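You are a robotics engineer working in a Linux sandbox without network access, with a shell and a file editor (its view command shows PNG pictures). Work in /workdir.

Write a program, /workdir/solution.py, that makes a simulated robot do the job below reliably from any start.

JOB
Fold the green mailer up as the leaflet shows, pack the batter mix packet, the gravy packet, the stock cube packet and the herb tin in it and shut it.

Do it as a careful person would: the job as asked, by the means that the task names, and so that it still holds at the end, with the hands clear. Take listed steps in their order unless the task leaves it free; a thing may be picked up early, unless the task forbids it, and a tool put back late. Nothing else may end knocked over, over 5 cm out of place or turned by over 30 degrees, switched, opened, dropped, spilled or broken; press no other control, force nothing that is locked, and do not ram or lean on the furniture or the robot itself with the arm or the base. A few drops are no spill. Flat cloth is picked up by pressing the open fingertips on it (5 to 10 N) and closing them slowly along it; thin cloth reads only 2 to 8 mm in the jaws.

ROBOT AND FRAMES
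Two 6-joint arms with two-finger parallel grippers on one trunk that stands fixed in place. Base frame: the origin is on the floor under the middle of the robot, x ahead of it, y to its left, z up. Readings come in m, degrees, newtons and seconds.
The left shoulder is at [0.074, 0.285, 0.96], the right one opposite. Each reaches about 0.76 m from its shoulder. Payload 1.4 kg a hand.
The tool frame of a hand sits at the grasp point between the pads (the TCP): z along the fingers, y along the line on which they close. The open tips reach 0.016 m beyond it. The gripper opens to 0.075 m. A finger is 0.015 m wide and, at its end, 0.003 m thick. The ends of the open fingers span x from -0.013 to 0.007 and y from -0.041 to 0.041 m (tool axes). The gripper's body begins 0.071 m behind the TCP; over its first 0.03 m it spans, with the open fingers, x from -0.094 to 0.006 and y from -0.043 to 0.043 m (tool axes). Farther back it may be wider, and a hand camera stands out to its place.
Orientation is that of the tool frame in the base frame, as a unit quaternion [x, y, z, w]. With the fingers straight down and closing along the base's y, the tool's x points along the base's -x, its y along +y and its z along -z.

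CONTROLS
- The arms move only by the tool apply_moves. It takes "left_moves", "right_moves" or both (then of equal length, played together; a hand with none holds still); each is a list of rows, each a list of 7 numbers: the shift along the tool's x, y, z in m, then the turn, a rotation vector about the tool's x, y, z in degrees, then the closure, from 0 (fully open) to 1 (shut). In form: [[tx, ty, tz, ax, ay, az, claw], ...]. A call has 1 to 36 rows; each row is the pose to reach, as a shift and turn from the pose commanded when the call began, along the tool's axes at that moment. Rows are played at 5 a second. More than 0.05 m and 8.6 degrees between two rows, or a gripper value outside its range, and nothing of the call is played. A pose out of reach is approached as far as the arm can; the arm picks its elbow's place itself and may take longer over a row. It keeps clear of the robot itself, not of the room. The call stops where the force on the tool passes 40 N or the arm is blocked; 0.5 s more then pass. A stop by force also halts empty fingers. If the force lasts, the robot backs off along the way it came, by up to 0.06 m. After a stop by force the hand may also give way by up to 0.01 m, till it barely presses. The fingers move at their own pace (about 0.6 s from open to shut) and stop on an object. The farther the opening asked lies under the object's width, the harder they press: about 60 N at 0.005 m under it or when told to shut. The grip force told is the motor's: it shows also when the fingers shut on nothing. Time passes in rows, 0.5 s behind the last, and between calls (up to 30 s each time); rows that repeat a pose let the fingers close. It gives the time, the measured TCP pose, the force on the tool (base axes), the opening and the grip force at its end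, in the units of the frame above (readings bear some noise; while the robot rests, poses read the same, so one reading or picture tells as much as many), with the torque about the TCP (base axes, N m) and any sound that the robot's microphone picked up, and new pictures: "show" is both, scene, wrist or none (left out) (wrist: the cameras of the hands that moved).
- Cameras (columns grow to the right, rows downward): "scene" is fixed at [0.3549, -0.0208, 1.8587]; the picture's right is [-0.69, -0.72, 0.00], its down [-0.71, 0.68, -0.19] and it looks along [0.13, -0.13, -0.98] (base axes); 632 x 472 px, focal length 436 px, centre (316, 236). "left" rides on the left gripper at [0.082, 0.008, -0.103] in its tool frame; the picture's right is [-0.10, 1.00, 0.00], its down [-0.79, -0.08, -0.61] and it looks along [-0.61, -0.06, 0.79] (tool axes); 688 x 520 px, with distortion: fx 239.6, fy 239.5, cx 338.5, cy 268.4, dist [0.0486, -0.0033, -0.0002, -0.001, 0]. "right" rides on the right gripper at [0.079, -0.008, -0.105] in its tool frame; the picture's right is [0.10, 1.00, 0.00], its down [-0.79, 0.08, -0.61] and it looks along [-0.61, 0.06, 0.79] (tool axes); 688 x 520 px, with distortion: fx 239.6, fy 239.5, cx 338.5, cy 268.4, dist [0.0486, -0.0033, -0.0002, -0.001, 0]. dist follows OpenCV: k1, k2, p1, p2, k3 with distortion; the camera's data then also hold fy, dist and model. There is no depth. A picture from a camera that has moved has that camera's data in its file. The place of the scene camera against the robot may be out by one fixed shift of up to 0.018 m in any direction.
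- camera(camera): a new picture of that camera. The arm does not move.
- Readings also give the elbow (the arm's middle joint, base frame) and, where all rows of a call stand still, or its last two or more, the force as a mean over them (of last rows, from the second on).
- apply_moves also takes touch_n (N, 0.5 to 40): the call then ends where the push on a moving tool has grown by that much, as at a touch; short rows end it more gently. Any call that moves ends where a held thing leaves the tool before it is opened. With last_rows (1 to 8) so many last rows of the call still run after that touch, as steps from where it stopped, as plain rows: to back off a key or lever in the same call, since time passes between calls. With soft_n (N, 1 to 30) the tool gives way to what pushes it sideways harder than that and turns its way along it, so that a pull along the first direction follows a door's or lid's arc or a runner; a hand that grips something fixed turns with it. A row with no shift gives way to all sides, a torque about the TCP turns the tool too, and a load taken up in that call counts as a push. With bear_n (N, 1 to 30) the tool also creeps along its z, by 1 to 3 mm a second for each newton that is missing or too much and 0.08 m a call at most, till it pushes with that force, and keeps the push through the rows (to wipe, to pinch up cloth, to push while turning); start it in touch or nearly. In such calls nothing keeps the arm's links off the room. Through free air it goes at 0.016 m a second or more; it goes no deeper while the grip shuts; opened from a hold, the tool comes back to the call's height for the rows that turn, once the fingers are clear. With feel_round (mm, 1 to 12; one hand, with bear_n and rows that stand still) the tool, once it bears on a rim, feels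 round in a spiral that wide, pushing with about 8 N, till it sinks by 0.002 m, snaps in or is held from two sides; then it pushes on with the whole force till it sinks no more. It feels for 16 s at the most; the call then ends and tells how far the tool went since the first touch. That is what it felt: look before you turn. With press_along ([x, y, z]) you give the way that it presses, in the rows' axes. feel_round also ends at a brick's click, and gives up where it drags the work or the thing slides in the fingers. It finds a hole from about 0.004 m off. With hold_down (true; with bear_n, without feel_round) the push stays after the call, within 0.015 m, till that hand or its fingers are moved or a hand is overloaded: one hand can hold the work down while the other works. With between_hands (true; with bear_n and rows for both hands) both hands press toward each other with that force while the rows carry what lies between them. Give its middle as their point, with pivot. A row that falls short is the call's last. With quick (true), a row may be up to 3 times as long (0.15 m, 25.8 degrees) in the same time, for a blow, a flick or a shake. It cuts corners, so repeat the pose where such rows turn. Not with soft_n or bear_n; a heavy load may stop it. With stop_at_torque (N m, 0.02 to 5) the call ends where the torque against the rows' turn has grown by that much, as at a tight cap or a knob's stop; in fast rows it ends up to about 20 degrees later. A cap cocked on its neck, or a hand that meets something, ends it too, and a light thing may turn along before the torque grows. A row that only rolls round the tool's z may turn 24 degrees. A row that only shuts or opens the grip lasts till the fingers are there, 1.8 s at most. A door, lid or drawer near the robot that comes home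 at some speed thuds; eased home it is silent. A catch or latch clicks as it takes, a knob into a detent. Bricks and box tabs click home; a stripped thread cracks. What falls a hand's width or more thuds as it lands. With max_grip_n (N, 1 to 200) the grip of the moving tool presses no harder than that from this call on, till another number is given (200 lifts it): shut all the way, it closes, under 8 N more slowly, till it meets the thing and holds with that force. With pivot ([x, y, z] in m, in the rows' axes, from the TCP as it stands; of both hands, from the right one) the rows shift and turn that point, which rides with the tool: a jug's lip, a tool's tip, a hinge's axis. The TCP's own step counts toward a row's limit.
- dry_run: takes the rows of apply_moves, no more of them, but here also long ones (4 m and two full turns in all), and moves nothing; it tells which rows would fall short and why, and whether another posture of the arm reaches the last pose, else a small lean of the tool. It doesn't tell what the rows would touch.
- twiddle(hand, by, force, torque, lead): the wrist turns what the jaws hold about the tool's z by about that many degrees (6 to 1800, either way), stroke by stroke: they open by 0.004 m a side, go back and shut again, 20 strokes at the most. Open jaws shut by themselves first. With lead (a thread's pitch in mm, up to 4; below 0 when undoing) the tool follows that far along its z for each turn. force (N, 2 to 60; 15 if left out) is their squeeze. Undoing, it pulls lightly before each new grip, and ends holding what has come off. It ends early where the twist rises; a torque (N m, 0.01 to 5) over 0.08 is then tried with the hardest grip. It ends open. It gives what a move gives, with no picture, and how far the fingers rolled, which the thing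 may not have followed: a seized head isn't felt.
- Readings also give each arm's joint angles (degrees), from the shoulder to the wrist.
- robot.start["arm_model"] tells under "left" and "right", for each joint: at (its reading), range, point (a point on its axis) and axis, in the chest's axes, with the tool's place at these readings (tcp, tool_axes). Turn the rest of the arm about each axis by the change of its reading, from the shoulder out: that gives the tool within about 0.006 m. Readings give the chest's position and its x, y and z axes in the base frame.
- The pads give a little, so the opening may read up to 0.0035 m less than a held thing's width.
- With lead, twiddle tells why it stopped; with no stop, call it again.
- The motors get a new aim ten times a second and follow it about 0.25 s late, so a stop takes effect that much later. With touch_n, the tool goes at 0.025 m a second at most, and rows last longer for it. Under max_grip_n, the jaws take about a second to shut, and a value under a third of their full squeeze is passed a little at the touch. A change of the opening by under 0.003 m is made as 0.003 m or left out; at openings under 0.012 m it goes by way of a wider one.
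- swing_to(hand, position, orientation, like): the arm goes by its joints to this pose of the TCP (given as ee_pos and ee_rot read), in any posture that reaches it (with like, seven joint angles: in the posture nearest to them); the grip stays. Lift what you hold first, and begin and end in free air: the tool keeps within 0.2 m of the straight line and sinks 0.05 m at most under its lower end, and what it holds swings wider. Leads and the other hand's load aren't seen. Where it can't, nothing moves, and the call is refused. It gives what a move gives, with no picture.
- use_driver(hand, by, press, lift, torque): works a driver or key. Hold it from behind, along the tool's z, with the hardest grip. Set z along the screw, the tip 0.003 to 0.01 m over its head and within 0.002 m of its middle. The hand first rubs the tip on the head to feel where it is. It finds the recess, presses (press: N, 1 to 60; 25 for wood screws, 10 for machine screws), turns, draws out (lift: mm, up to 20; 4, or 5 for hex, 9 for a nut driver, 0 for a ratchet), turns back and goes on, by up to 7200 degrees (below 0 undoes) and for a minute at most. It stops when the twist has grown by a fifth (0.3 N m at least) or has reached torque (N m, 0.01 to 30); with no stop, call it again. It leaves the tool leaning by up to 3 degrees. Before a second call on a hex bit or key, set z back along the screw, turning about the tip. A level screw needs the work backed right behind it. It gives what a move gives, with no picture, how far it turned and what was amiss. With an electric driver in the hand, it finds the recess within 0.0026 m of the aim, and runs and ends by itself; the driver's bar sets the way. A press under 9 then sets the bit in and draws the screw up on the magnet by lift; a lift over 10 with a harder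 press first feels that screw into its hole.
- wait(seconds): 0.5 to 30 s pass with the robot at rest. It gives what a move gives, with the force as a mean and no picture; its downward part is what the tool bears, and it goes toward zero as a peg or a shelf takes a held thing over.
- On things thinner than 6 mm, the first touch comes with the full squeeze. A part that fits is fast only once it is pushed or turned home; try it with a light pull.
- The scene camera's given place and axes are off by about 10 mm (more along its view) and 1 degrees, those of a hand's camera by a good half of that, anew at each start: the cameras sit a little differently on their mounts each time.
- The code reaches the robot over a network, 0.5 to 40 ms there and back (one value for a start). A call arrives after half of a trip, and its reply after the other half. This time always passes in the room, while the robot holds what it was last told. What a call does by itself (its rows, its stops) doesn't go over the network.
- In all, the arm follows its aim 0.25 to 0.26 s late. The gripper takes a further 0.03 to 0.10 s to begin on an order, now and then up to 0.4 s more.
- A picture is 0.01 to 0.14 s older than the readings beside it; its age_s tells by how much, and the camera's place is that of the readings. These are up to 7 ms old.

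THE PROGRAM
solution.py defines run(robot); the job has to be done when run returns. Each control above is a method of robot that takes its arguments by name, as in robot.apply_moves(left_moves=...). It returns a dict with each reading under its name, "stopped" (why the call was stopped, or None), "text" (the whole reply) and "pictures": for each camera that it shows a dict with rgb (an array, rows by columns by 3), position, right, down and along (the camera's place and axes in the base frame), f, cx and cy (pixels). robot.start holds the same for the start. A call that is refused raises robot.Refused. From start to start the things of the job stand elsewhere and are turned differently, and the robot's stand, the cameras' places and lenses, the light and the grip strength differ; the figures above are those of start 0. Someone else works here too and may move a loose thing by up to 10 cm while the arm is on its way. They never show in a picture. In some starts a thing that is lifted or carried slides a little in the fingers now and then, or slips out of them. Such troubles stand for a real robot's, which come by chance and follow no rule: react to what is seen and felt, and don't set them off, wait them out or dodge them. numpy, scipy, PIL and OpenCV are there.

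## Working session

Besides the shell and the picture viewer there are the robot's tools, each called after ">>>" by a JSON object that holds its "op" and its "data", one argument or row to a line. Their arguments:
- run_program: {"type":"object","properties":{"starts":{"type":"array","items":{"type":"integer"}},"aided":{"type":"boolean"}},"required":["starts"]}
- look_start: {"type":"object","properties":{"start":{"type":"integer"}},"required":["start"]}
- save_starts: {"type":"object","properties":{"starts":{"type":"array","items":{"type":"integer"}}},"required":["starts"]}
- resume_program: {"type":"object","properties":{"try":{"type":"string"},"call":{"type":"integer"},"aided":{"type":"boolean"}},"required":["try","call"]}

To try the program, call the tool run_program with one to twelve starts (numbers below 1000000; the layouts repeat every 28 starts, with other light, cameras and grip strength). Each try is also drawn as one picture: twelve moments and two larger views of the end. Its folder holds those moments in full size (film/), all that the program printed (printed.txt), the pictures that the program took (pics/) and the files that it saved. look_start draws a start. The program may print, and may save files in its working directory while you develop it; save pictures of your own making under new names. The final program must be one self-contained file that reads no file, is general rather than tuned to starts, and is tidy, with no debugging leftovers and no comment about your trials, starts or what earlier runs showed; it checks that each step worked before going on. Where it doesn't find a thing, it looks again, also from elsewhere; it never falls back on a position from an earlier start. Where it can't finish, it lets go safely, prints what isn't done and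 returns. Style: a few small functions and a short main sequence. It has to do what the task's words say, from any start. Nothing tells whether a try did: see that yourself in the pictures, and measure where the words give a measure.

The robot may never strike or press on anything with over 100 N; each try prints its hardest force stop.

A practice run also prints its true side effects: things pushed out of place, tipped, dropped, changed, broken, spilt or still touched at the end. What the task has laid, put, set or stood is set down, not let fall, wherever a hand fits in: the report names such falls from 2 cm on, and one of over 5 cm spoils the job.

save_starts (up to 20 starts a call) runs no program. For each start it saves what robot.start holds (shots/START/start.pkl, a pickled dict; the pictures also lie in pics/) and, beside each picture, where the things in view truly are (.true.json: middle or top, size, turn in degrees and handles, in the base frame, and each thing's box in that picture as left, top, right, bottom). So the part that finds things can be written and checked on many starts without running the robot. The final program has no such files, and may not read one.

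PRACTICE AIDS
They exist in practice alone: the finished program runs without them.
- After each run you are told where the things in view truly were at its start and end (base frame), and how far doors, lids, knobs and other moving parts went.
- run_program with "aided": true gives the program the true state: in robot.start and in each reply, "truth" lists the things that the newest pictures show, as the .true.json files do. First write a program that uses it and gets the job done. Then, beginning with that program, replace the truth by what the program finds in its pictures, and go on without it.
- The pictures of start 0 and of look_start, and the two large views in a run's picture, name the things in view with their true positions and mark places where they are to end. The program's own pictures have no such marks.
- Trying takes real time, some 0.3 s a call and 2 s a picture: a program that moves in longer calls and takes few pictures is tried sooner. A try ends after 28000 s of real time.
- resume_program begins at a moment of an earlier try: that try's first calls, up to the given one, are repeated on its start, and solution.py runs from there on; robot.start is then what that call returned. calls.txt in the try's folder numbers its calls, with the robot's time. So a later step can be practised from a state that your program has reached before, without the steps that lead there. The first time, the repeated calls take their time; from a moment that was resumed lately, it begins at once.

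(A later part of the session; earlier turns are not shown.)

```bash
cd /workdir; grep -v "^#[0-9]* both" runs/061_start21/log.txt | head -12 | cut -c1-200; echo ...; sed -n '/^#1[2-9][0-9]/p' runs/064_start21/log.txt | tail -32 | cut -c1-170; echo ...; cat runs/072_start21/log.txt | cut -c1-190 | head -120
```

```text
#1 jump | l(-204 82.7 104.8) e(-10 -9 5) r(-1 0 5) F(0 -4 1) g75 | M(0 0 1 y0 t0)   
#2 goto | l(-196 87.2 105.5) e(-2 -5 5) r(0 0 1) F(1 -2 -1) g0 | M(0 0 1 y0 t0)   
#3 jump | r(196 -97.0 106.9) e(2 -5 7) r(-1 0 -1) F(-1 1 0) g75 | M(0 0 1 y0 t0)   
#4 goto | r(191 -93.3 106.0) e(-3 -1 6) r(0 1 0) F(0 0 0) g0 | M(0 0 1 y0 t0)   
#5 over | l(-196 89.6 14.4) e(-2 -2 -1) r(0 0 1) F(0 0 0) g0 | r(193 -96.4 14.1) e(-1 -4 -1) r(-1 0 0) F(0 0 1) g0 | M(0 0 1 y0 t0)   
#8 down | l(-196 92.0 1.5) e(-2 0 2) r(0 0 0) F(0 -2 5) g0 | r(193 -92.2 -0.1) e(-1 0 0) r(0 0 0) F(-2 0 6) g0 | M(0 0 1 y0 t0)   
#13 in | l(-170 73.9 2.9) e(-4 10 3) r(2 1 0) F(-5 5 3) g0 | r(177 -69.9 0.3) e(11 -6 0) r(-2 -2 0) F(3 -4 4) g0 | M(1 0 2 y0 t0)   
#24 slide | l(-264 -23.1 2.3) e(0 4 2) r(1 0 0) F(-1 3 6) g0 | r(102 -97.6 1.3) e(15 -10 1) r(-2 -3 0) F(8 -1 3) g0 | M(-81 -60 2 y11 t0)   
#25 out | l(-277 -17.3 17.4) e(4 -2 -3) r(0 -1 0) F(0 -1 -1) g0 | r(105 -99.3 18.4) e(0 0 -2) r(0 0 0) F(-3 1 0) g0 | M(-81 -60 2 y11 t0)   
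#26 up | l(-279 -14.5 109.7) e(3 1 0) r(0 -1 0) F(1 0 0) g0 | r(105 -99.7 108.6) e(0 0 -1) r(0 0 0) F(0 0 -1) g0 | M(-81 -60 2 y11 t0)   
#28  | l(-185 82.6 110.0) e(3 0 0) r(0 -1 0) F(0 1 0) g75 | M(0 0 2 y-0 t0)   
#29 jump | r(420 -51.2 221.8) e(0 9 2) r(2 0 2) F(1 1 0) g0 | M(0 0 2 y-0 t0)   
...
#127 jump | l(-44 -145.3 90.6) e(-4 -4 1) r(-2 1 3) F(0 1 0) g75 | M(0 0 2 y1 t0) LT=-0.2 RT=-0.2 LI=1  
#128 over | l(-44 -142.8 17.3) e(-4 -2 -1) r(0 1 1) F(0 0 1) g75 | M(0 0 2 y1 t0) LT=-0.2 RT=-0.2 LI=1  
#131 down | l(-40 -141.8 -1.9) e(0 -1 -2) r(0 0 0) F(-1 1 1) g75 | M(0 0 2 y1 t0) LT=-0.2 RT=-0.2 LI=1  
#134 sweep | l(-40 -137.8 -0.3) e(0 -12 0) r(-3 -1 0) F(0 -5 2) g75 | M(0 0 2 y1 t0) LT=-0.2 RT=-0.2 LI=1  
#135 level | l(-40 -123.5 4.3) e(0 3 4) r(1 0 0) F(1 -6 8) g75 | M(0 8 2 y1 t0) LT=-0.2 RT=-0.2 LI=1  
#136 press | l(-41 -69.7 4.7) e(-1 -1 3) r(-1 1 0) F(0 -5 27) g75 | M(0 8 1 y1 t0) LT=-0.2 RT=-0.2 LI=1  
#137 close | l(-41 -68.9 5.2) e(-1 0 3) r(0 0 0) F(0 -5 25) g74 | M(0 8 2 y1 t0) LT=-0.2 RT=-0.2 LI=1  
#138 lat | l(-40 -49.8 7.0) e(0 1 5) r(0 0 0) F(1 -7 25) g74 | M(0 8 2 y1 t0) LT=-0.2 RT=-0.2 LI=1  
#139 rot11.0 | l(-39 -48.9 7.4) e(1 2 5) r(1 1 0) F(1 -8 24) g74 | M(0 8 1 y1 t0) F=14.5 LT=-0.2 RT=-0.2 LI=1  
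#140 rot23.0 | l(-38 -47.4 8.0) e(2 4 6) r(1 0 0) F(0 -6 23) g72 | M(0 8 1 y1 t0) F=28.5 LT=-0.2 RT=-0.2 LI=1  
#141 rot34.0 | l(-38 -43.5 5.3) e(2 7 3) r(1 0 0) F(0 -4 20) g60 | M(0 9 2 y1 t0) F=14.4 RO=0.2 LT=-0.2 RT=-0.2 LI=1  
#142 open | l(-38 -49.1 8.8) e(2 2 7) r(0 0 0) F(-1 -3 23) g74 | M(0 9 2 y1 t0) F=14.4 RO=0.2 LT=-0.2 RT=-0.2 LI=1  
#143 unload | l(-39 -53.2 11.3) e(1 -2 9) r(-1 0 0) F(0 1 10) g75 | M(0 9 2 y1 t0) F=14.4 RO=0.2 LT=-0.2 RT=-0.2 LI=1  
#144 up | l(-40 -63.8 33.3) e(0 -3 1) r(-1 0 0) F(0 1 0) g75 | M(0 8 2 y1 t0) F=14.4 RO=0.2 LT=-0.2 RT=-0.2 LI=1  
#145 up | l(-39 -61.3 82.9) e(1 0 1) r(0 0 0) F(0 1 -1) g75 | M(0 8 2 y1 t0) F=14.4 RO=0.2 LT=-0.2 RT=-0.2 LI=1  
#146 both | l(-39 -68.8 83.0) e(1 -8 1) r(0 0 0) F(1 1 0) g75 | r(547 -68.5 220.3) e(-13 -9 0) r(1 0 -1) F(-1 1 -1) g0 | M(0 0 2 y1 t0) F=14.4 RO=0.2 LT=-0.2 RT=-0.2 LI=1
#147  | l(-39 -141.5 65.2) e(0 -2 -1) r(0 0 0) F(0 0 2) g75 | M(0 0 2 y1 t0) F=14.4 RO=0.2 LT=-0.2 RT=-0.2 LI=1  
#148 jump | r(46 11.5 96.0) e(6 -18 -7) r(0 -3 3) F(1 -3 1) g0 | M(0 0 2 y1 t0) F=14.4 RO=0.2 LT=-0.2 RT=-0.2 RI=0.9  
#149 goto | r(46 25.7 100.8) e(6 -4 -2) r(0 -2 0) F(1 -2 0) g0 | M(0 0 2 y1 t0) F=14.4 RO=0.2 LT=-0.2 RT=-0.2 RI=0.9  
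#150 over | r(41 29.7 10.0) e(1 0 -5) r(0 -1 0) F(-1 1 1) g0 | M(0 0 2 y1 t0) F=14.4 RO=0.2 RT=-0.2 RI=0.9  
#151 hold | r(43 26.8 -1.3) e(3 -3 -4) r(-1 0 0) F(0 -1 21) g0 | M(0 0 1 y1 t0) F=14.4 RO=0.2 RT=-0.2 RI=0.9  
#154 down | l(-28 -138.0 4.5) e(1 2 -1) r(0 0 0) F(1 0 1) g75 | M(0 0 1 y1 t0) F=14.4 RO=0.2 RT=-0.2 RI=0.9  
#155 touch | l(-26 -126.5 5.5) e(4 3 0) r(1 0 0) F(1 -7 1) g75 | M(0 0 1 y1 t0) F=14.7 RO=0.2 RT=-0.2 RI=0.9  
#159 arc45 | l(-29 -110.5 35.2) e(1 2 0) r(0 0 0) F(1 -4 -4) g75 | M(0 3 1 y-0 t0) F=42.3 LT=-0.2 RT=-0.2 RI=0.9  
#164 arc85 | l(-28 -65.9 59.6) e(-1 5 5) r(1 0 0) F(-1 -5 1) g75 | M(0 3 1 y-0 t0) F=87.9 LT=-0.2 RT=-0.2 RI=0.9  
#167 arc110 | l(-28 -34.1 53.0) e(2 16 0) r(3 0 0) F(2 -2 3) g75 | M(0 3 1 y-0 t0) F=122.7 LT=-0.2 RT=-0.2 RI=0.9  
#170 arc139 | l(-29 -23.5 40.8) e(1 3 2) r(1 0 0) F(1 -2 9) g75 | M(0 3 1 y-0 t0) F=140.1 LFe=-10 RFe=-10 LT=-0.2 RT=-0.2  
#171 wait | l(-29 -22.9 40.0) e(1 4 2) r(1 0 0) F(0 -3 8) g75 | r(43 27.7 -1.5) e(3 -2 -5) r(-1 0 0) F(1 0 20) g0 | M(0 3 1 y-1 t0) F=141.2 LFe=-13.1 RFe=-13.1 LT=-0.2 RT
#172 back | l(-29 -94.2 99.0) e(-1 -1 -2) r(-1 0 0) F(-1 0 -1) g75 | M(0 3 1 y-1 t0) F=81.8 LFe=-0.7 RFe=-0.7 RT=-0.2 RI=0.9  
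#173 release | r(66 10.5 115.7) e(-4 0 3) r(0 1 0) F(-1 1 0) g0 | M(0 3 1 y-1 t0) F=81.8 LFe=-0.7 RFe=-0.7 LT=-0.2 RT=-0.2 RI=0.9  
#174  | l(-62 -20.8 156.4) e(-2 -1 -4) r(0 0 0) F(-1 -2 0) g75 | M(0 0 1 y-1 t0) F=81.8 LFe=-0.7 RFe=-0.7 RT=-0.2 RI=0.9  
#175 both | l(-63 -22.7 156.5) e(-3 -3 -4) r(-1 0 0) F(-2 -1 0) g75 | r(66 6.8 114.6) e(-4 -3 2) r(0 1 0) F(-1 1 0) g0 | M(0 0 1 y-1 t0) F=81.8 LFe=-0.7 RFe=-0.7 RT=-0.2 
...
#172 more | l(-29 -18.1 33.3) e(1 3 3) r(1 0 0) F(-1 -4 16) g75 | M(0 3 1 y-1 t0) F=150 LFe=-37.7 RFe=-37.7 LT=-0.2 RT=-0.2  
#173 wait | l(-29 -15.9 29.2) e(1 5 -1) r(1 0 0) F(0 -3 9) g75 | r(43 27.8 -1.7) e(3 -2 -5) r(-1 0 0) F(1 -1 23) g0 | M(0 3 1 y-1 t0) F=155.4 LFe=-59.5 RFe=-59.5 LT=-0.2 RT=-0.2  
#174 back | l(-32 -92.9 100.5) e(-2 -1 -1) r(0 0 0) F(-1 1 0) g75 | M(0 3 1 y-1 t0) F=91.1 LFe=-29.9 RFe=-29.9 RT=-0.2 RI=0.9  
#175 release | r(67 10.8 115.4) e(-3 1 2) r(0 1 0) F(-2 2 -1) g0 | M(0 3 1 y-1 t0) F=91.1 LFe=-29.9 RFe=-29.9 LT=-0.2 RT=-0.2 RI=0.9  
#176  | l(-60 -20.6 158.0) e(0 -1 -2) r(0 0 0) F(-1 -2 0) g75 | M(0 0 1 y0 t0) F=91.1 LFe=-29.9 RFe=-29.9 RT=-0.2 RI=0.9  
#177 both | l(-60 -21.9 158.0) e(0 -2 -2) r(-1 0 0) F(0 -1 -1) g75 | r(68 8.5 114.9) e(-2 0 2) r(0 1 0) F(-3 1 0) g0 | M(0 0 1 y0 t0) F=91.1 LFe=-29.9 RFe=-29.9 RT=-0.2 RI=0.9  
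#178  | r(220 -37.7 148.6) e(0 2 -1) r(0 0 -1) F(0 1 0) g0 | M(0 0 1 y0 t0) F=91.1 LFe=-29.9 RFe=-29.9 LT=-0.2 RT=-0.2 RI=0.9  
#179 jump | l(-88 208.8 99.8) e(0 1 8) r(2 1 -3) F(0 -3 -1) g75 | M(0 0 1 y0 t0) LW=4.4 RFe=-29.9 RT=-0.2 RI=0.9  
#180 over | l(-87 205.1 21.5) e(1 -3 -2) r(-1 0 -1) F(-1 0 0) g75 | M(0 0 1 y0 t0) LW=4.4 RFe=-29.9 RT=-0.2 RI=0.9  
#181 low | l(-87 206.4 11.0) e(1 -2 -1) r(0 0 -1) F(0 1 1) g75 | M(0 0 1 y0 t0) LW=4.4 RFe=-29.9 RT=-0.2 RI=0.9  
#182 settle | l(-87 207.1 11.1) e(1 -1 -1) r(0 0 0) F(-1 1 1) g75 | M(0 0 1 y0 t0) LW=4.4 RFe=-29.9 RT=-0.2 RI=0.9  
#183 settle | l(-88 207.7 10.8) e(0 0 -1) r(0 0 0) F(0 -2 1) g75 | M(0 0 1 y0 t0) LW=4.4 RFe=-29.9 RT=-0.2 RI=0.9  
#184 down | l(-88 209.3 5.2) e(0 1 2) r(0 0 0) F(0 0 2) g75 | M(0 0 1 y0 t0) LW=4.4 RFe=-29.9 RT=-0.2 RI=0.9  
#185 press | l(-107 207.3 1.4) e(-2 -1 -1) r(0 1 0) F(3 -3 18) g75 | M(0 0 2 y0 t0) LW=4.4 RFe=-29.9 RT=-0.3 RI=0.8  
#186 close | l(-109 208.6 1.3) e(-4 1 -1) r(-1 1 1) F(-1 -4 18) g53 | M(-3 1 2 y1 t0) LW=4.4 RFe=-29.9 RT=-0.3 RI=0.8  
#187 lat | l(-99 208.1 1.9) e(-11 0 0) r(0 1 1) F(-6 -2 22) g53 | M(-3 1 2 y1 t0) LW=4.7 RFe=-29.9 RT=-0.3 RI=0.8  
#188 rot24.0 | l(-96 209.2 2.5) e(-8 1 1) r(0 1 0) F(-6 -1 16) g52 | M(-3 1 2 y1 t0) LW=32.2 RFe=-29.9 RT=-0.3 RI=0.8  
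#189 rot48 | l(-97 209.9 5.3) e(-9 2 3) r(0 1 0) F(-6 -2 16) g52 | M(-3 1 2 y1 t0) LW=56.7 RFe=-29.9 RT=-0.3 RI=0.8  
#190 open | l(-103 209.7 13.2) e(-15 2 11) r(0 3 1) F(-8 -2 18) g73 | M(-3 1 2 y1 t0) LW=24.5 RFe=-29.9 RT=-0.3 RI=0.8  
#191 unload | l(-105 211.0 16.9) e(-17 3 15) r(1 5 1) F(0 2 6) g74 | M(-3 1 2 y1 t0) LW=24.5 RFe=-29.9 RT=-0.3 RI=0.8  
#192 up | l(-101 208.4 33.0) e(-3 0 1) r(0 0 0) F(1 4 -2) g75 | M(-1 -2 2 y1 t0) LW=24.5 RFe=-29.9 RT=-0.3 RI=0.8  
#193 up | l(-101 204.3 77.4) e(-3 -4 -5) r(-1 0 0) F(0 0 -2) g75 | M(-1 -2 2 y1 t0) LW=24.5 RFe=-29.9 RT=-0.3 RI=0.8  
#194 both | l(-99 207.3 79.6) e(-1 -1 -2) r(0 0 0) F(0 -1 -2) g75 | r(222 -36.4 148.5) e(2 4 -2) r(0 0 0) F(-2 2 -1) g0 | M(0 0 2 y1 t0) LW=24.5 RFe=-29.9 RT=-0.3 RI=0.8  
#195 jump | l(-182 157.5 62.0) e(-17 -13 -38) r(-5 4 2) F(-2 2 -2) g75 | M(0 0 2 y1 t0) LW=24.5 RFe=-29.9 LT=-0.2 RT=-0.3 LI=0.9 RI=0.8  
#196 goto | l(-169 168.7 87.1) e(-4 -1 -13) r(-1 1 1) F(-2 1 0) g75 | M(0 0 2 y1 t0) LW=24.5 RFe=-29.9 LT=-0.2 RT=-0.3 LI=0.9 RI=0.8  
#197 jump | r(79 -36.0 106.7) e(-6 -11 4) r(-3 2 -3) F(2 -2 0) g0 | M(0 0 2 y1 t0) F=90.9 LW=24.5 RFe=-29.9 LT=-0.2 RT=-0.3 RI=0.8  
#198 goto | r(83 -30.5 106.5) e(-2 -5 3) r(0 1 0) F(1 -2 1) g0 | M(0 0 2 y1 t0) F=90.9 LW=24.5 RFe=-29.9 LT=-0.2 RT=-0.3 RI=0.8  
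#199 over | r(86 -33.7 14.4) e(1 -9 -1) r(-1 0 0) F(0 0 0) g0 | M(0 0 2 y1 t0) F=90.9 LW=24.5 RFe=-29.9 LT=-0.2 RT=-0.3 RI=0.8  
#200 hold | r(87 -35.9 3.5) e(2 -11 1) r(-2 -1 0) F(2 -3 24) g0 | M(0 0 1 y1 t0) F=90.9 LW=24.5 RFe=-29.9 LT=-0.2 RT=-0.3 RI=0.8  
#201  | l(-168 167.0 13.6) e(-3 -3 -6) r(-1 1 0) F(0 0 1) g75 | M(0 0 1 y1 t0) F=90.9 LW=24.5 RFe=-29.9 LT=-0.2 RT=-0.3 RI=0.8  
#204 down | l(-162 175.6 3.3) e(-2 1 -1) r(0 0 0) F(1 -1 0) g75 | M(0 0 1 y1 t0) F=90.9 LW=24.5 RFe=-29.9 RT=-0.3 RI=0.8  
#207 under | l(-110 211.8 3.7) e(-2 0 0) r(0 0 0) F(1 -3 1) g75 | M(0 0 1 y1 t0) F=90.9 LW=27.3 RFe=-29.9 RT=-0.3 RI=0.8  
#211 arc | l(-107 128.8 138.1) e(-2 3 3) r(2 0 0) F(-3 5 -2) g75 | M(0 0 5 y1 t2) F=90.9 Lid=8.5 LW=47.2 RFe=-29.9 RO=1.9 RI=0.8  
#212 wait | l(-107 128.6 138.2) e(-2 3 3) r(2 0 0) F(-3 4 -2) g75 | r(87 -35.9 3.8) e(2 -11 1) r(-2 -1 0) F(2 -2 25) g0 | M(0 0 5 y1 t2) F=90.9 Lid=8.2 LW=47.2 RFe=-29.9 RO=1.9 RI=0.8  
#213 back | l(-105 199.9 49.0) e(0 -3 -4) r(-1 0 0) F(-2 3 -1) g75 | M(0 0 1 y1 t0) F=90.9 Lid=0.3 LW=25.6 RFe=-29.9 RO=0.6 RI=0.8  
#214 out | l(-186 180.7 51.3) e(-1 -2 -1) r(-1 0 0) F(1 -3 1) g47 | M(0 0 1 y1 t0) F=90.9 B=24.8 Lid=0.3 LW=25.4 RFe=-29.9 RO=0.6 RI=0.8  
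#215 pre | l(-174 182.7 17.8) e(1 -3 0) r(0 0 0) F(1 -1 0) g17 | M(0 0 1 y1 t0) F=90.9 B=24.8 LW=25.4 RFe=-29.9 RO=0.6 LT=-0.2 RI=0.7  
#218 in | l(-82 186.8 14.5) e(-4 1 -3) r(0 1 1) F(-2 -1 -1) g0 | M(2 4 1 y-1 t0) F=90.8 B=23.5 Lid=-0.2 LW=44.3 RFe=-29.9 RO=0.6 RI=0.7  
#223 arc | l(-79 49.5 133.1) e(-1 10 13) r(3 -2 1) F(-3 4 4) g0 | M(-3 -4 1 y3 t0) F=90.8 Lid=2.8 Tuck=-1.3 LW=25.6 RFe=-29.9 RBe=-1.4 RO=0.8 RT=0.2 RI=0.7  
#224 wait | l(-79 49.1 132.9) e(-1 10 13) r(3 -2 1) F(-4 6 3) g0 | r(86 -36.1 3.5) e(1 -11 0) r(-2 0 0) F(2 -2 23) g0 | M(-3 -4 1 y3 t0) F=90.8 Lid=2.4 Tuck=-1.3 LW=25.6 RFe=-29.9 RBe=-1.4 R
#225 back | l(-80 150.9 86.2) e(-2 0 -2) r(0 0 0) F(-1 0 0) g0 | M(-3 -4 1 y3 t0) F=90.8 B=61.8 Lid=2.4 LW=27.4 RFe=-29.9 RBe=-1.4 RO=0.8 RT=0.2 RI=0.7  
#226 release | r(100 -27.1 74.5) e(-5 -2 2) r(0 1 0) F(-2 1 0) g0 | M(1 -9 1 y5 t0) F=90.7 B=59.3 Lid=2 LW=27.2 RFe=-29.9 RBe=-1.4 RO=0.5 RT=0.2 RI=0.7  
#227 jump | r(167 -18.7 91.4) e(4 6 -12) r(3 -2 4) F(-2 1 0) g0 | M(1 -1 1 y5 t0) B=58.9 Lid=2 Tuck=-1.3 LW=27.1 RFe=-29.9 RBe=-1.4 RO=0.4 RT=0.2 RI=0.7  
#228 goto | r(164 -20.0 93.6) e(1 5 -9) r(1 -1 0) F(-1 1 -1) g0 | M(1 -2 1 y5 t0) B=58.7 Lid=1.9 Tuck=-1.3 LW=27.1 RFe=-29.9 RBe=-1.4 RO=0.4 RT=0.2 RI=0.7  
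#229 over | r(166 -27.0 10.1) e(3 -2 -5) r(0 -1 0) F(1 1 0) g0 | M(2 -2 2 y5 t0) B=58.4 Lid=1.9 Tuck=-1.3 LW=27 RFe=-29.9 RBe=-1.4 RO=0.3 RT=0.2 RI=0.7  
#230 hold | r(168 -28.3 -0.4) e(5 -3 -3) r(-1 -1 0) F(1 0 20) g0 | M(2 -3 2 y5 t0) B=58.4 Lid=1.9 Tuck=-1.3 LW=27 RFe=-29.9 RBe=-1.4 RT=0.4 RI=0.7  
#233 arc100 | l(-79 48.4 123.1) e(-1 3 2) r(1 0 0) F(-1 3 0) g0 | M(0 -11 2 y8 t0) B=92.4 Lid=2.9 Tuck=-1.2 LW=25.7 RFe=-29.9 RBe=-1.5 RT=0.5 RI=0.7  
#236 arc139 | l(-79 -25.1 81.8) e(-1 -1 0) r(0 0 0) F(-2 2 1) g0 | M(-2 -18 2 y10 t0) Lid=3.4 LW=25.7 RFe=-29.9 RBe=-1.4 RT=0.5 RI=0.7  
#237 wait | l(-79 -24.9 81.2) e(-1 -1 0) r(0 0 0) F(-1 3 0) g0 | r(167 -29.0 -0.0) e(4 -4 -3) r(-1 0 0) F(1 1 19) g0 | M(-2 -18 2 y10 t0) Lid=3.4 LW=25.7 RFe=-29.9 RBe=-1.4 RT=0.5 RI=0.7  
#238 back | l(-81 88.5 117.6) e(-3 -3 -3) r(-1 0 0) F(1 -3 0) g0 | M(-2 -18 2 y10 t0) B=73.7 Lid=1.4 Tuck=-1.2 LW=25.7 RFe=-29.9 RBe=-1.4 RT=0.5 RI=0.7  
#239 out | l(-189 89.1 138.5) e(-1 -2 -2) r(0 -1 0) F(-1 1 -1) g0 | M(-2 -18 2 y10 t0) F=90.7 Lid=1.1 LW=25.7 RFe=-29.9 RBe=-1.4 RT=0.5 RI=0.7  
#240 release | r(164 -23.9 92.0) e(1 1 -1) r(0 0 0) F(-1 1 0) g0 | M(-2 -18 2 y10 t0) F=90.7 Lid=1.1 LW=25.7 RFe=-29.9 RBe=-1.4 RT=0.5 RI=0.7  
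#241  | l(-169 -10.7 169.4) e(1 -1 -1) r(0 0 0) F(-1 2 0) g0 | r(201 -40.4 146.8) e(1 0 -3) r(-1 0 0) F(-1 1 0) g0 | M(0 0 2 y0 t0) LW=25.7 LFe=-29.9 RFe=-29.9 LT=-0.5 RT=0.5 LI=0.5 RI=0.7  
#242 both | l(-169 -11.0 169.1) e(1 -1 -1) r(0 0 0) F(0 1 0) g0 | r(201 -40.3 146.7) e(1 0 -3) r(0 0 0) F(-1 -1 0) g0 | M(0 0 2 y0 t0) LW=25.7 LFe=-29.9 RFe=-29.9 LT=-0.5 RT=0.5 LI=0.5 RI=0.
#243 jump | l(-84 -71.3 133.2) e(1 -5 2) r(-4 -1 4) F(0 1 0) g0 | M(0 0 2 y0 t0) F=90.7 LW=25.7 LFe=-29.9 RFe=-29.9 LT=-0.5 RT=0.5 RI=0.7  
#244 goto | l(-84 -65.8 132.6) e(1 0 1) r(-1 -1 1) F(0 1 0) g38 | M(0 0 2 y0 t0) F=90.7 LW=25.7 LFe=-29.9 RFe=-29.9 LT=-0.5 RT=0.5 RI=0.7  
#247 down | l(-85 -60.7 41.5) e(0 5 0) r(1 0 0) F(0 0 0) g38 | M(0 0 2 y0 t0) F=90.7 B=70.1 LFe=-29.9 RFe=-29.9 LT=-0.5 RT=0.5 LI=0.5 RI=0.7  
#248 close | l(-85 -62.2 41.0) e(0 4 -1) r(1 0 0) F(-1 0 5) g3 | M(-1 4 2 y-1 t0) F=90.7 B=68.7 LFe=-14.1 RFe=-29.9 LT=-0.5 RT=0.5 LI=0.5 RI=0.7  
#249 set | l(-86 -64.1 40.2) e(-1 4 -1) r(1 0 0) F(-3 1 4) g3 | M(-1 4 1 y-1 t0) F=87.8 LFe=-13.9 RFe=-29.9 LT=-0.5 RT=0.5 LI=0.5 RI=0.7  
#254 carry | l(-83 -84.0 42.0) e(2 -16 1) r(-4 -1 0) F(1 -4 14) g3 | M(1 -19 3 y-0 t1) F=92.9 LFe=-12.4 RFe=-29.9 LO=0.8 LT=-0.5 RT=0.5 LI=0.5 RI=0.7  
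#255 both | l(-83 -83.8 42.0) e(2 -16 1) r(-4 -1 0) F(0 -5 13) g3 | r(198 -37.5 146.7) e(1 0 -3) r(0 0 0) F(0 0 -1) g0 | M(1 -19 3 y-0 t1) F=92.9 LFe=-12.4 RFe=-29.9 LO=0.8 LT=-0.5 RT=0.5 LI
#256 goto | r(176 -98.6 114.2) e(2 0 -2) r(0 0 0) F(-1 1 0) g0 | M(0 1 3 y-0 t1) F=92.9 LFe=-12.4 RFe=-29.9 LO=0.8 LT=-0.5 RT=0.5 LI=0.5 RI=0.7  
#257 pre | r(140 -103.2 22.3) e(6 -5 -5) r(-1 -1 0) F(2 -1 0) g0 | M(0 1 3 y-0 t1) F=92.9 LFe=-12.3 RFe=-24.4 LO=0.8 LT=-0.4 RT=0.5 LI=0.5 RI=0.7  
#260 ear90 | r(117 -22.4 20.2) e(18 -1 -3) r(-1 -3 -1) F(6 -2 2) g0 | M(-4 8 1 y2 t0) F=92 LFe=-8.7 RFe=81.3 RBe=-1.4 LO=0.6 LT=-0.4 RT=0.5 LI=0.5 RI=0.7  
#262 ear | r(63 -36.4 26.5) e(-6 4 2) r(1 1 0) F(3 0 0) g0 | M(-3 7 2 y1 t0) F=92.1 LFe=-10 RFe=160.4 RBe=-1.4 LO=0.6 LT=-0.4 RT=0.5 LI=0.5 RI=0.7  
#263 wait | l(-85 -60.5 41.6) e(1 -12 0) r(-3 0 1) F(0 -5 13) g3 | r(63 -36.4 26.4) e(-6 4 2) r(1 1 0) F(2 -1 1) g0 | M(-3 6 2 y1 t0) F=92.1 LFe=-10.4 RFe=159.7 RBe=-1.4 LO=0.6 LT=-0.4 RT=0.
#264 back | r(147 -23.0 91.7) e(-2 2 0) r(1 1 0) F(0 0 0) g0 | M(-2 6 2 y1 t0) F=92.1 LFe=-10.9 RFe=106.7 RBe=-1.4 LO=0.6 LT=-0.4 RT=0.5 LI=0.5 RI=0.7  
#265 both | l(-85 -60.4 41.8) e(1 -12 0) r(-3 0 0) F(-1 -4 12) g3 | r(149 -24.5 91.5) e(0 1 0) r(1 0 0) F(-2 0 -1) g0 | M(-2 6 2 y1 t0) F=92.1 LFe=-11 RFe=106.1 RBe=-1.4 LO=0.6 LT=-0.4 RT=0.
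#266 jump | r(225 124.6 94.9) e(15 10 -5) r(5 -2 2) F(0 -3 0) g0 | M(0 0 2 y-1 t0) F=92 LFe=-11 RBe=-1.4 LO=0.6 LT=-0.4 RT=0.5 LI=0.5 RI=0.7  
#267 goto | r(215 116.6 102.5) e(5 2 3) r(2 -1 0) F(1 -4 0) g0 | M(0 0 2 y-1 t0) F=91.9 LFe=-11.1 RBe=-1.4 LO=0.6 LT=-0.4 RT=0.5 LI=0.5 RI=0.7  
#268 pre | r(146 119.2 23.7) e(0 -3 0) r(-1 0 1) F(-1 1 1) g0 | M(0 0 2 y-1 t0) F=91.9 LFe=-11.1 RBe=-1.4 LO=0.6 LT=-0.4 RT=0.5 LI=0.5 RI=0.7  
#271 ear90 | r(103 27.1 35.0) e(0 -3 -3) r(0 -1 1) F(-1 1 0) g0 | M(0 0 2 y-1 t0) F=91.9 LFe=-11.4 RFe=92.6 RBe=99.2 LO=0.6 LT=-0.4 RT=0.5 RI=0.7  
#274 ear | r(68 57.5 30.3) e(1 1 0) r(0 0 -1) F(2 -2 1) g0 | M(0 0 2 y-1 t0) F=91.9 B=61.2 LFe=-11.4 RFe=92.6 RBe=155.1 LO=0.6 LT=-0.4 RT=0.5  
#275 wait | l(-84 -64.4 41.7) e(1 -11 0) r(-3 0 0) F(0 -4 13) g3 | r(68 57.5 30.4) e(1 1 0) r(0 0 -1) F(3 -2 2) g0 | M(0 1 2 y-1 t0) F=91.9 B=61.2 LFe=-11.4 RFe=92.6 RBe=155.1 LO=0.6 LT=-0.4
#276 back | r(125 0.7 112.0) e(-3 6 4) r(1 1 0) F(0 3 1) g0 | M(1 -0 2 y-1 t0) F=91.9 LFe=-12.2 RFe=90.3 RBe=89.8 LO=0.6 LT=-0.4 RT=0.5 LI=0.5  
#277  | r(201 -41.9 144.9) e(1 -2 -5) r(-1 0 -1) F(-1 0 -1) g0 | M(1 -0 2 y-1 t0) F=91.8 LFe=-12.2 RFe=90.3 LO=0.6 LT=-0.4 RT=0.5 LI=0.5 RI=0.7  
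#278 both | l(-84 -64.1 41.7) e(1 -11 0) r(-3 0 0) F(-2 -4 14) g3 | r(202 -42.3 145.5) e(2 -2 -5) r(-1 -1 0) F(0 -1 -1) g0 | M(1 -0 2 y-1 t0) F=91.8 LFe=-12.2 RFe=90.3 LO=0.6 LT=-0.4 RT=0.5 
#279 unload | l(-84 -64.6 42.1) e(1 -11 1) r(-3 -1 0) F(1 -3 6) g3 | M(1 -0 2 y-1 t0) F=91.7 LFe=-12.2 RFe=90.3 LO=0.6 LT=-0.4 RT=0.5 LI=0.5 RI=0.7  
#280 open | l(-84 -65.7 42.2) e(1 -12 1) r(-3 -1 1) F(-1 1 1) g30 | M(1 -0 2 y-1 t0) F=91.5 LFe=-20.1 RFe=90.3 LO=0.6 LT=-0.4 RT=0.5 LI=0.5 RI=0.7  
#281 up | l(-85 -54.7 132.5) e(0 -1 1) r(0 -1 0) F(1 0 -1) g30 | M(1 -0 2 y-1 t0) F=91.5 LW=25.6 LFe=-20.1 RFe=90.3 RBe=89.8 LO=0.6 LT=-0.4 RT=0.5 RI=0.7  
#282  | l(-168 -11.5 168.6) e(2 -1 -1) r(-1 0 0) F(2 -1 -1) g0 | M(1 -0 2 y-1 t0) LW=25.6 LFe=-20.1 RFe=90.3 RBe=89.8 LO=0.6 LT=-0.4 RT=0.5 LI=0.5 RI=0.7  
#283 goto | r(76 -68.5 127.9) e(3 -3 -4) r(0 0 0) F(1 -2 0) g38 | M(0 0 2 y-0 t0) F=91.5 LW=25.6 LFe=-20.1 RFe=90.3 RBe=89.8 LO=0.6 LT=-0.4 RT=0.5 LI=0.5  
#286 down | r(71 -64.3 40.3) e(-2 1 -1) r(0 0 0) F(0 1 1) g38 | M(0 0 2 y-0 t0) F=91.5 B=60 LW=25.6 LFe=-20.1 RFe=90.3 RBe=89.8 LT=-0.4 RT=0.5 RI=0.7  
#287 close | r(71 -64.3 39.5) e(-2 1 -2) r(0 0 0) F(-1 -1 1) g2 | M(0 4 2 y-0 t0) F=91.1 B=60.1 LW=25.6 LFe=-20.2 RFe=90.3 RBe=89.8 LT=-0.4 RT=0.5 RI=0.7  
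#288 set | r(71 -67.3 39.4) e(-2 1 -2) r(0 0 0) F(-2 2 5) g2 | M(0 4 2 y-0 t0) F=87.8 B=60.1 LW=25.6 LFe=-20.2 RFe=90.3 RBe=89.8 LT=-0.4 RT=0.5 RI=0.7  
#289 both | l(-169 -14.2 168.8) e(2 -1 -1) r(-1 0 0) F(2 -2 0) g0 | r(71 -67.3 39.4) e(-2 1 -2) r(0 0 0) F(-2 1 4) g2 | M(0 4 2 y-0 t0) F=87.8 B=60.1 LW=25.6 LFe=-20.2 RFe=90.3 RBe=89.8 LT=-
#290 goto | l(-148 -100.8 122.9) e(0 0 0) r(0 0 0) F(0 1 0) g0 | M(0 0 2 y-0 t0) F=87.7 B=60.1 LFe=-20.2 RFe=90.3 RBe=89.8 LO=0.5 LT=-0.4 RT=0.5 RI=0.7  
#291 pre | l(-134 -103.7 22.6) e(0 -3 -2) r(-1 0 0) F(0 0 0) g0 | M(0 0 2 y-0 t0) F=87.7 LFe=-19.2 RFe=90.3 RBe=89.8 LO=0.5 LT=-0.4 RT=0.5 LI=0.5 RI=0.7  
#294 ear90 | l(-102 -19.9 25.2) e(-2 4 -2) r(1 1 0) F(-1 0 0) g0 | M(0 0 2 y-0 t0) F=87.6 LFe=102.3 RFe=90.3 RBe=89.8 LO=0.5 LT=-0.4 RT=0.5 LI=0.5  
   GAP! 12
#296 ear | l(-67 -37.9 29.8) e(1 5 3) r(1 0 0) F(-1 2 -1) g0 | M(0 0 2 y-0 t0) F=87.6 B=60.1 LFe=150.4 RFe=90.3 RBe=89.8 LO=0.5 LT=-0.4 RT=0.5  
#297 wait | l(-67 -37.9 29.8) e(1 4 3) r(1 0 1) F(0 2 -1) g0 | r(71 -71.4 39.4) e(-2 0 -2) r(0 0 0) F(-1 1 5) g2 | M(0 0 2 y-0 t0) F=87.6 B=60.1 LFe=150.3 RFe=90.3 RBe=89.8 LO=0.4 LT=-0.4 RT
#298 back | l(-129 -28.0 100.4) e(4 -1 -1) r(1 0 0) F(0 -1 0) g0 | M(0 0 1 y-0 t0) F=87.5 LFe=87 RFe=90.3 RBe=89.8 LO=0.4 LT=-0.4 RT=0.5 LI=0.5  
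#299 both | l(-128 -32.3 100.8) e(4 -5 0) r(0 0 0) F(0 0 -1) g0 | r(71 -71.5 39.4) e(-2 0 -2) r(0 0 0) F(-3 2 4) g2 | M(0 0 1 y-0 t0) F=87.5 LFe=87 RFe=90.3 RBe=89.8 LO=0.4 LT=-0.4 RT=0.5 LI
#300 jump | l(-215 111.9 97.1) e(-5 -3 -3) r(-3 2 3) F(1 -3 0) g0 | M(0 0 1 y-0 t0) F=87.5 LW=25.6 RFe=90.3 RBe=89.8 LT=-0.4 RT=0.5 LI=0.5 RI=0.7  
#301 goto | l(-212 113.1 102.3) e(-2 -2 2) r(0 1 1) F(2 -2 0) g0 | M(0 0 2 y-0 t0) F=87.5 LW=25.6 RFe=90.3 RBe=89.8 LT=-0.4 RT=0.5 LI=0.5 RI=0.7  
#302 pre | l(-145 119.8 21.7) e(1 -2 -2) r(-1 -1 0) F(1 -3 0) g0 | M(0 0 1 y-0 t0) F=87.5 LW=25.6 RFe=90.3 RBe=89.8 LO=0.4 LT=-0.4 RT=0.5 LI=0.5  
#306 ear90 | l(-104 30.6 38.8) e(-1 1 1) r(0 0 0) F(-1 0 -2) g0 | M(-0 -1 2 y-0 t0) F=87.5 LW=25.6 LFe=87 RFe=90.3 LBe=98.1 RBe=89.8 LO=0.4 LT=-0.4 LI=0.5  
#309 ear | l(-70 64.6 35.8) e(-3 9 6) r(1 0 1) F(0 -2 2) g0 | M(0 0 1 y-0 t0) F=87.5 B=59.3 Lid=0.3 LW=25.6 LFe=87 RFe=90.3 LBe=160.7 LO=0.4 RT=0.5  
#310 wait | l(-70 64.6 35.8) e(-3 9 6) r(1 0 1) F(0 -2 0) g0 | r(71 -71.7 39.4) e(-2 0 -2) r(0 0 0) F(-2 2 5) g2 | M(0 0 1 y-0 t0) F=87.5 B=59.3 Lid=0.3 LW=25.6 LFe=87 RFe=90.3 LBe=160.7 LO=
#311 back | l(-130 -3.1 108.1) e(-2 2 0) r(1 0 0) F(1 0 0) g0 | M(0 0 1 y-0 t0) F=87.4 LW=25.6 LFe=87 RFe=90.3 LBe=93.3 RBe=89.8 LO=0.4 LT=-0.4 RT=0.5  
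#312 both | l(-127 -9.3 105.4) e(1 -4 -3) r(-1 0 0) F(0 1 -2) g0 | r(71 -71.8 39.4) e(-2 0 -2) r(0 0 0) F(-2 2 4) g2 | M(0 0 1 y-0 t0) F=87.4 LFe=87 RFe=90.3 LBe=93.3 RBe=89.8 LO=0.4 LT=-0.4
#313 jump | l(-92 5.7 105.1) e(10 -8 -10) r(-2 -5 1) F(0 0 -1) g0 | M(0 0 1 y-0 t0) F=87.4 LW=25.6 LFe=87 RFe=90.3 LBe=93.3 RBe=89.8 LO=0.4 LT=-0.4 RT=0.5  
#314 goto | l(-101 6.5 105.0) e(1 -7 -11) r(-2 -1 0) F(0 0 -2) g34 | M(0 0 1 y-0 t0) F=87.4 LW=25.6 LFe=87 RFe=90.3 LBe=93.3 RBe=89.8 LO=0.4 LT=-0.4 RT=0.5  
#317 down | l(-103 46.8 48.1) e(0 3 2) r(1 0 0) F(0 -2 1) g34 | M(0 0 2 y-0 t0) F=87.4 B=59.3 LW=25.6 LFe=87 RFe=90.3 LBe=93.3 LO=0.4 LT=-0.4 RT=0.5  
#318 close | l(-104 48.8 49.1) e(-2 5 3) r(1 0 0) F(-1 -1 0) g3 | M(0 0 2 y-0 t0) F=87.4 B=59.6 LW=25.6 LFe=87 RFe=90.3 LBe=90 LO=0.4 LT=-0.4 RT=0.5  
#319 raise | l(-104 46.9 47.7) e(-2 9 6) r(2 0 0) F(0 -3 11) g3 | M(0 0 1 y-0 t0) F=87.3 B=60.6 LW=25.6 LFe=87 RFe=90.3 LBe=89.9 LO=0.4 LT=-0.4 RT=0.5  
#320 raise | l(-103 25.9 32.6) e(-1 -6 -4) r(-1 0 0) F(0 0 4) g3 | M(0 0 1 y-0 t0) F=87.3 LW=25.6 LFe=87 RFe=90.3 LBe=89.6 RBe=89.8 LO=0.4 LT=-0.4 LI=0.5  
#321 raise | l(-104 22.4 28.4) e(-1 -4 -2) r(-1 0 0) F(-1 0 6) g3 | M(0 0 1 y-0 t0) F=87.3 LW=19.2 LFe=87 RFe=90.3 LBe=89.7 RBe=89.8 LO=0.4 LT=-0.4 LI=0.5  
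#322 raise | l(-103 22.5 28.3) e(-1 -4 -2) r(-1 0 0) F(0 0 9) g3 | M(0 0 1 y-0 t0) F=87.4 LW=18.9 LFe=87.1 RFe=90.3 LBe=89.8 RBe=89.8 LO=0.4 LT=-0.4 LI=0.5  
#323 set | l(-104 21.1 27.4) e(-1 -5 -3) r(-1 0 0) F(-2 -1 20) g2 | M(0 0 1 y-0 t0) F=87.4 LW=18.9 LFe=87.5 RFe=90.3 LBe=89.8 RBe=89.8 LO=0.4 LT=-0.4 LI=0.5  
#324 unload | r(70 -70.9 40.8) e(-3 1 -1) r(1 0 0) F(-4 3 -1) g2 | M(0 0 1 y-0 t0) F=87.4 LW=18.9 LFe=87.5 RFe=90.3 LBe=89.8 RBe=89.8 LO=0.4 LT=-0.4 LI=0.5  
#325 open | r(71 -71.0 40.7) e(-2 1 -1) r(1 0 0) F(-2 2 -1) g30 | M(0 0 1 y-0 t0) F=87.4 LW=18.9 LFe=87.5 RFe=90.3 LBe=89.8 RBe=89.8 LO=0.4 LT=-0.4 LI=0.5  
#326 up | r(75 -72.9 127.6) e(2 -1 -4) r(0 0 0) F(0 0 -1) g30 | M(0 0 1 y-0 t0) F=87.4 B=89.4 LW=18.9 LFe=87.5 RFe=90.3 LBe=89.8 LO=0.4 LT=-0.4 LI=0.5  
#327  | r(220 -16.5 146.3) e(0 3 -4) r(0 -1 0) F(-1 2 -1) g0 | M(0 0 1 y-0 t0) F=87.4 B=89.4 Lid=-0.7 LW=18.9 LFe=87.5 LBe=89.9 LO=0.4 LT=-0.4 LI=0.5  
#328 both | l(-104 21.2 27.4) e(-1 -5 -3) r(-1 0 0) F(-1 -2 21) g2 | r(220 -16.6 146.5) e(0 3 -4) r(0 -1 0) F(-1 3 0) g0 | M(0 0 1 y-0 t0) F=87.4 B=89.4 Lid=-0.7 LW=18.9 LFe=87.5 LBe=89.9 LO
#329 goto | r(261 -11.1 87.6) e(-1 -1 -2) r(-1 0 0) F(1 -2 0) g0 | M(0 0 1 y-0 t0) F=87.4 B=89.4 LW=18.9 LFe=87.5 LBe=89.9 LO=0.4 LT=-0.4 RT=0.5 LI=0.5 RI=0.7  
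#330 over | r(262 -10.9 13.1) e(2 -1 -1) r(0 0 0) F(0 1 1) g0 | M(0 0 1 y-0 t0) B=89.4 LW=18.9 LFe=87.5 LBe=89.9 LO=0.4 LT=-0.4 RT=0.5 LI=0.5 RI=0.7  
#333 down | r(261 -10.3 -0.8) e(1 0 -1) r(0 0 0) F(1 2 5) g0 | M(0 0 1 y-0 t0) B=89.4 LW=18.9 LFe=87.5 LBe=89.9 LO=0.4 LT=-0.4 RT=0.5 LI=0.5 RI=0.7  
#334 in | l(-102 21.6 27.9) e(1 -4 -3) r(-1 0 0) F(-5 -1 21) g2 | r(241 -10.9 0.2) e(-5 -1 1) r(0 1 0) F(7 -2 4) g0 | M(0 0 1 y-0 t0) B=89.4 LW=18.9 LFe=87.9 LBe=90.4 LO=0.4 LT=-0.4 RT=0.5 L
```

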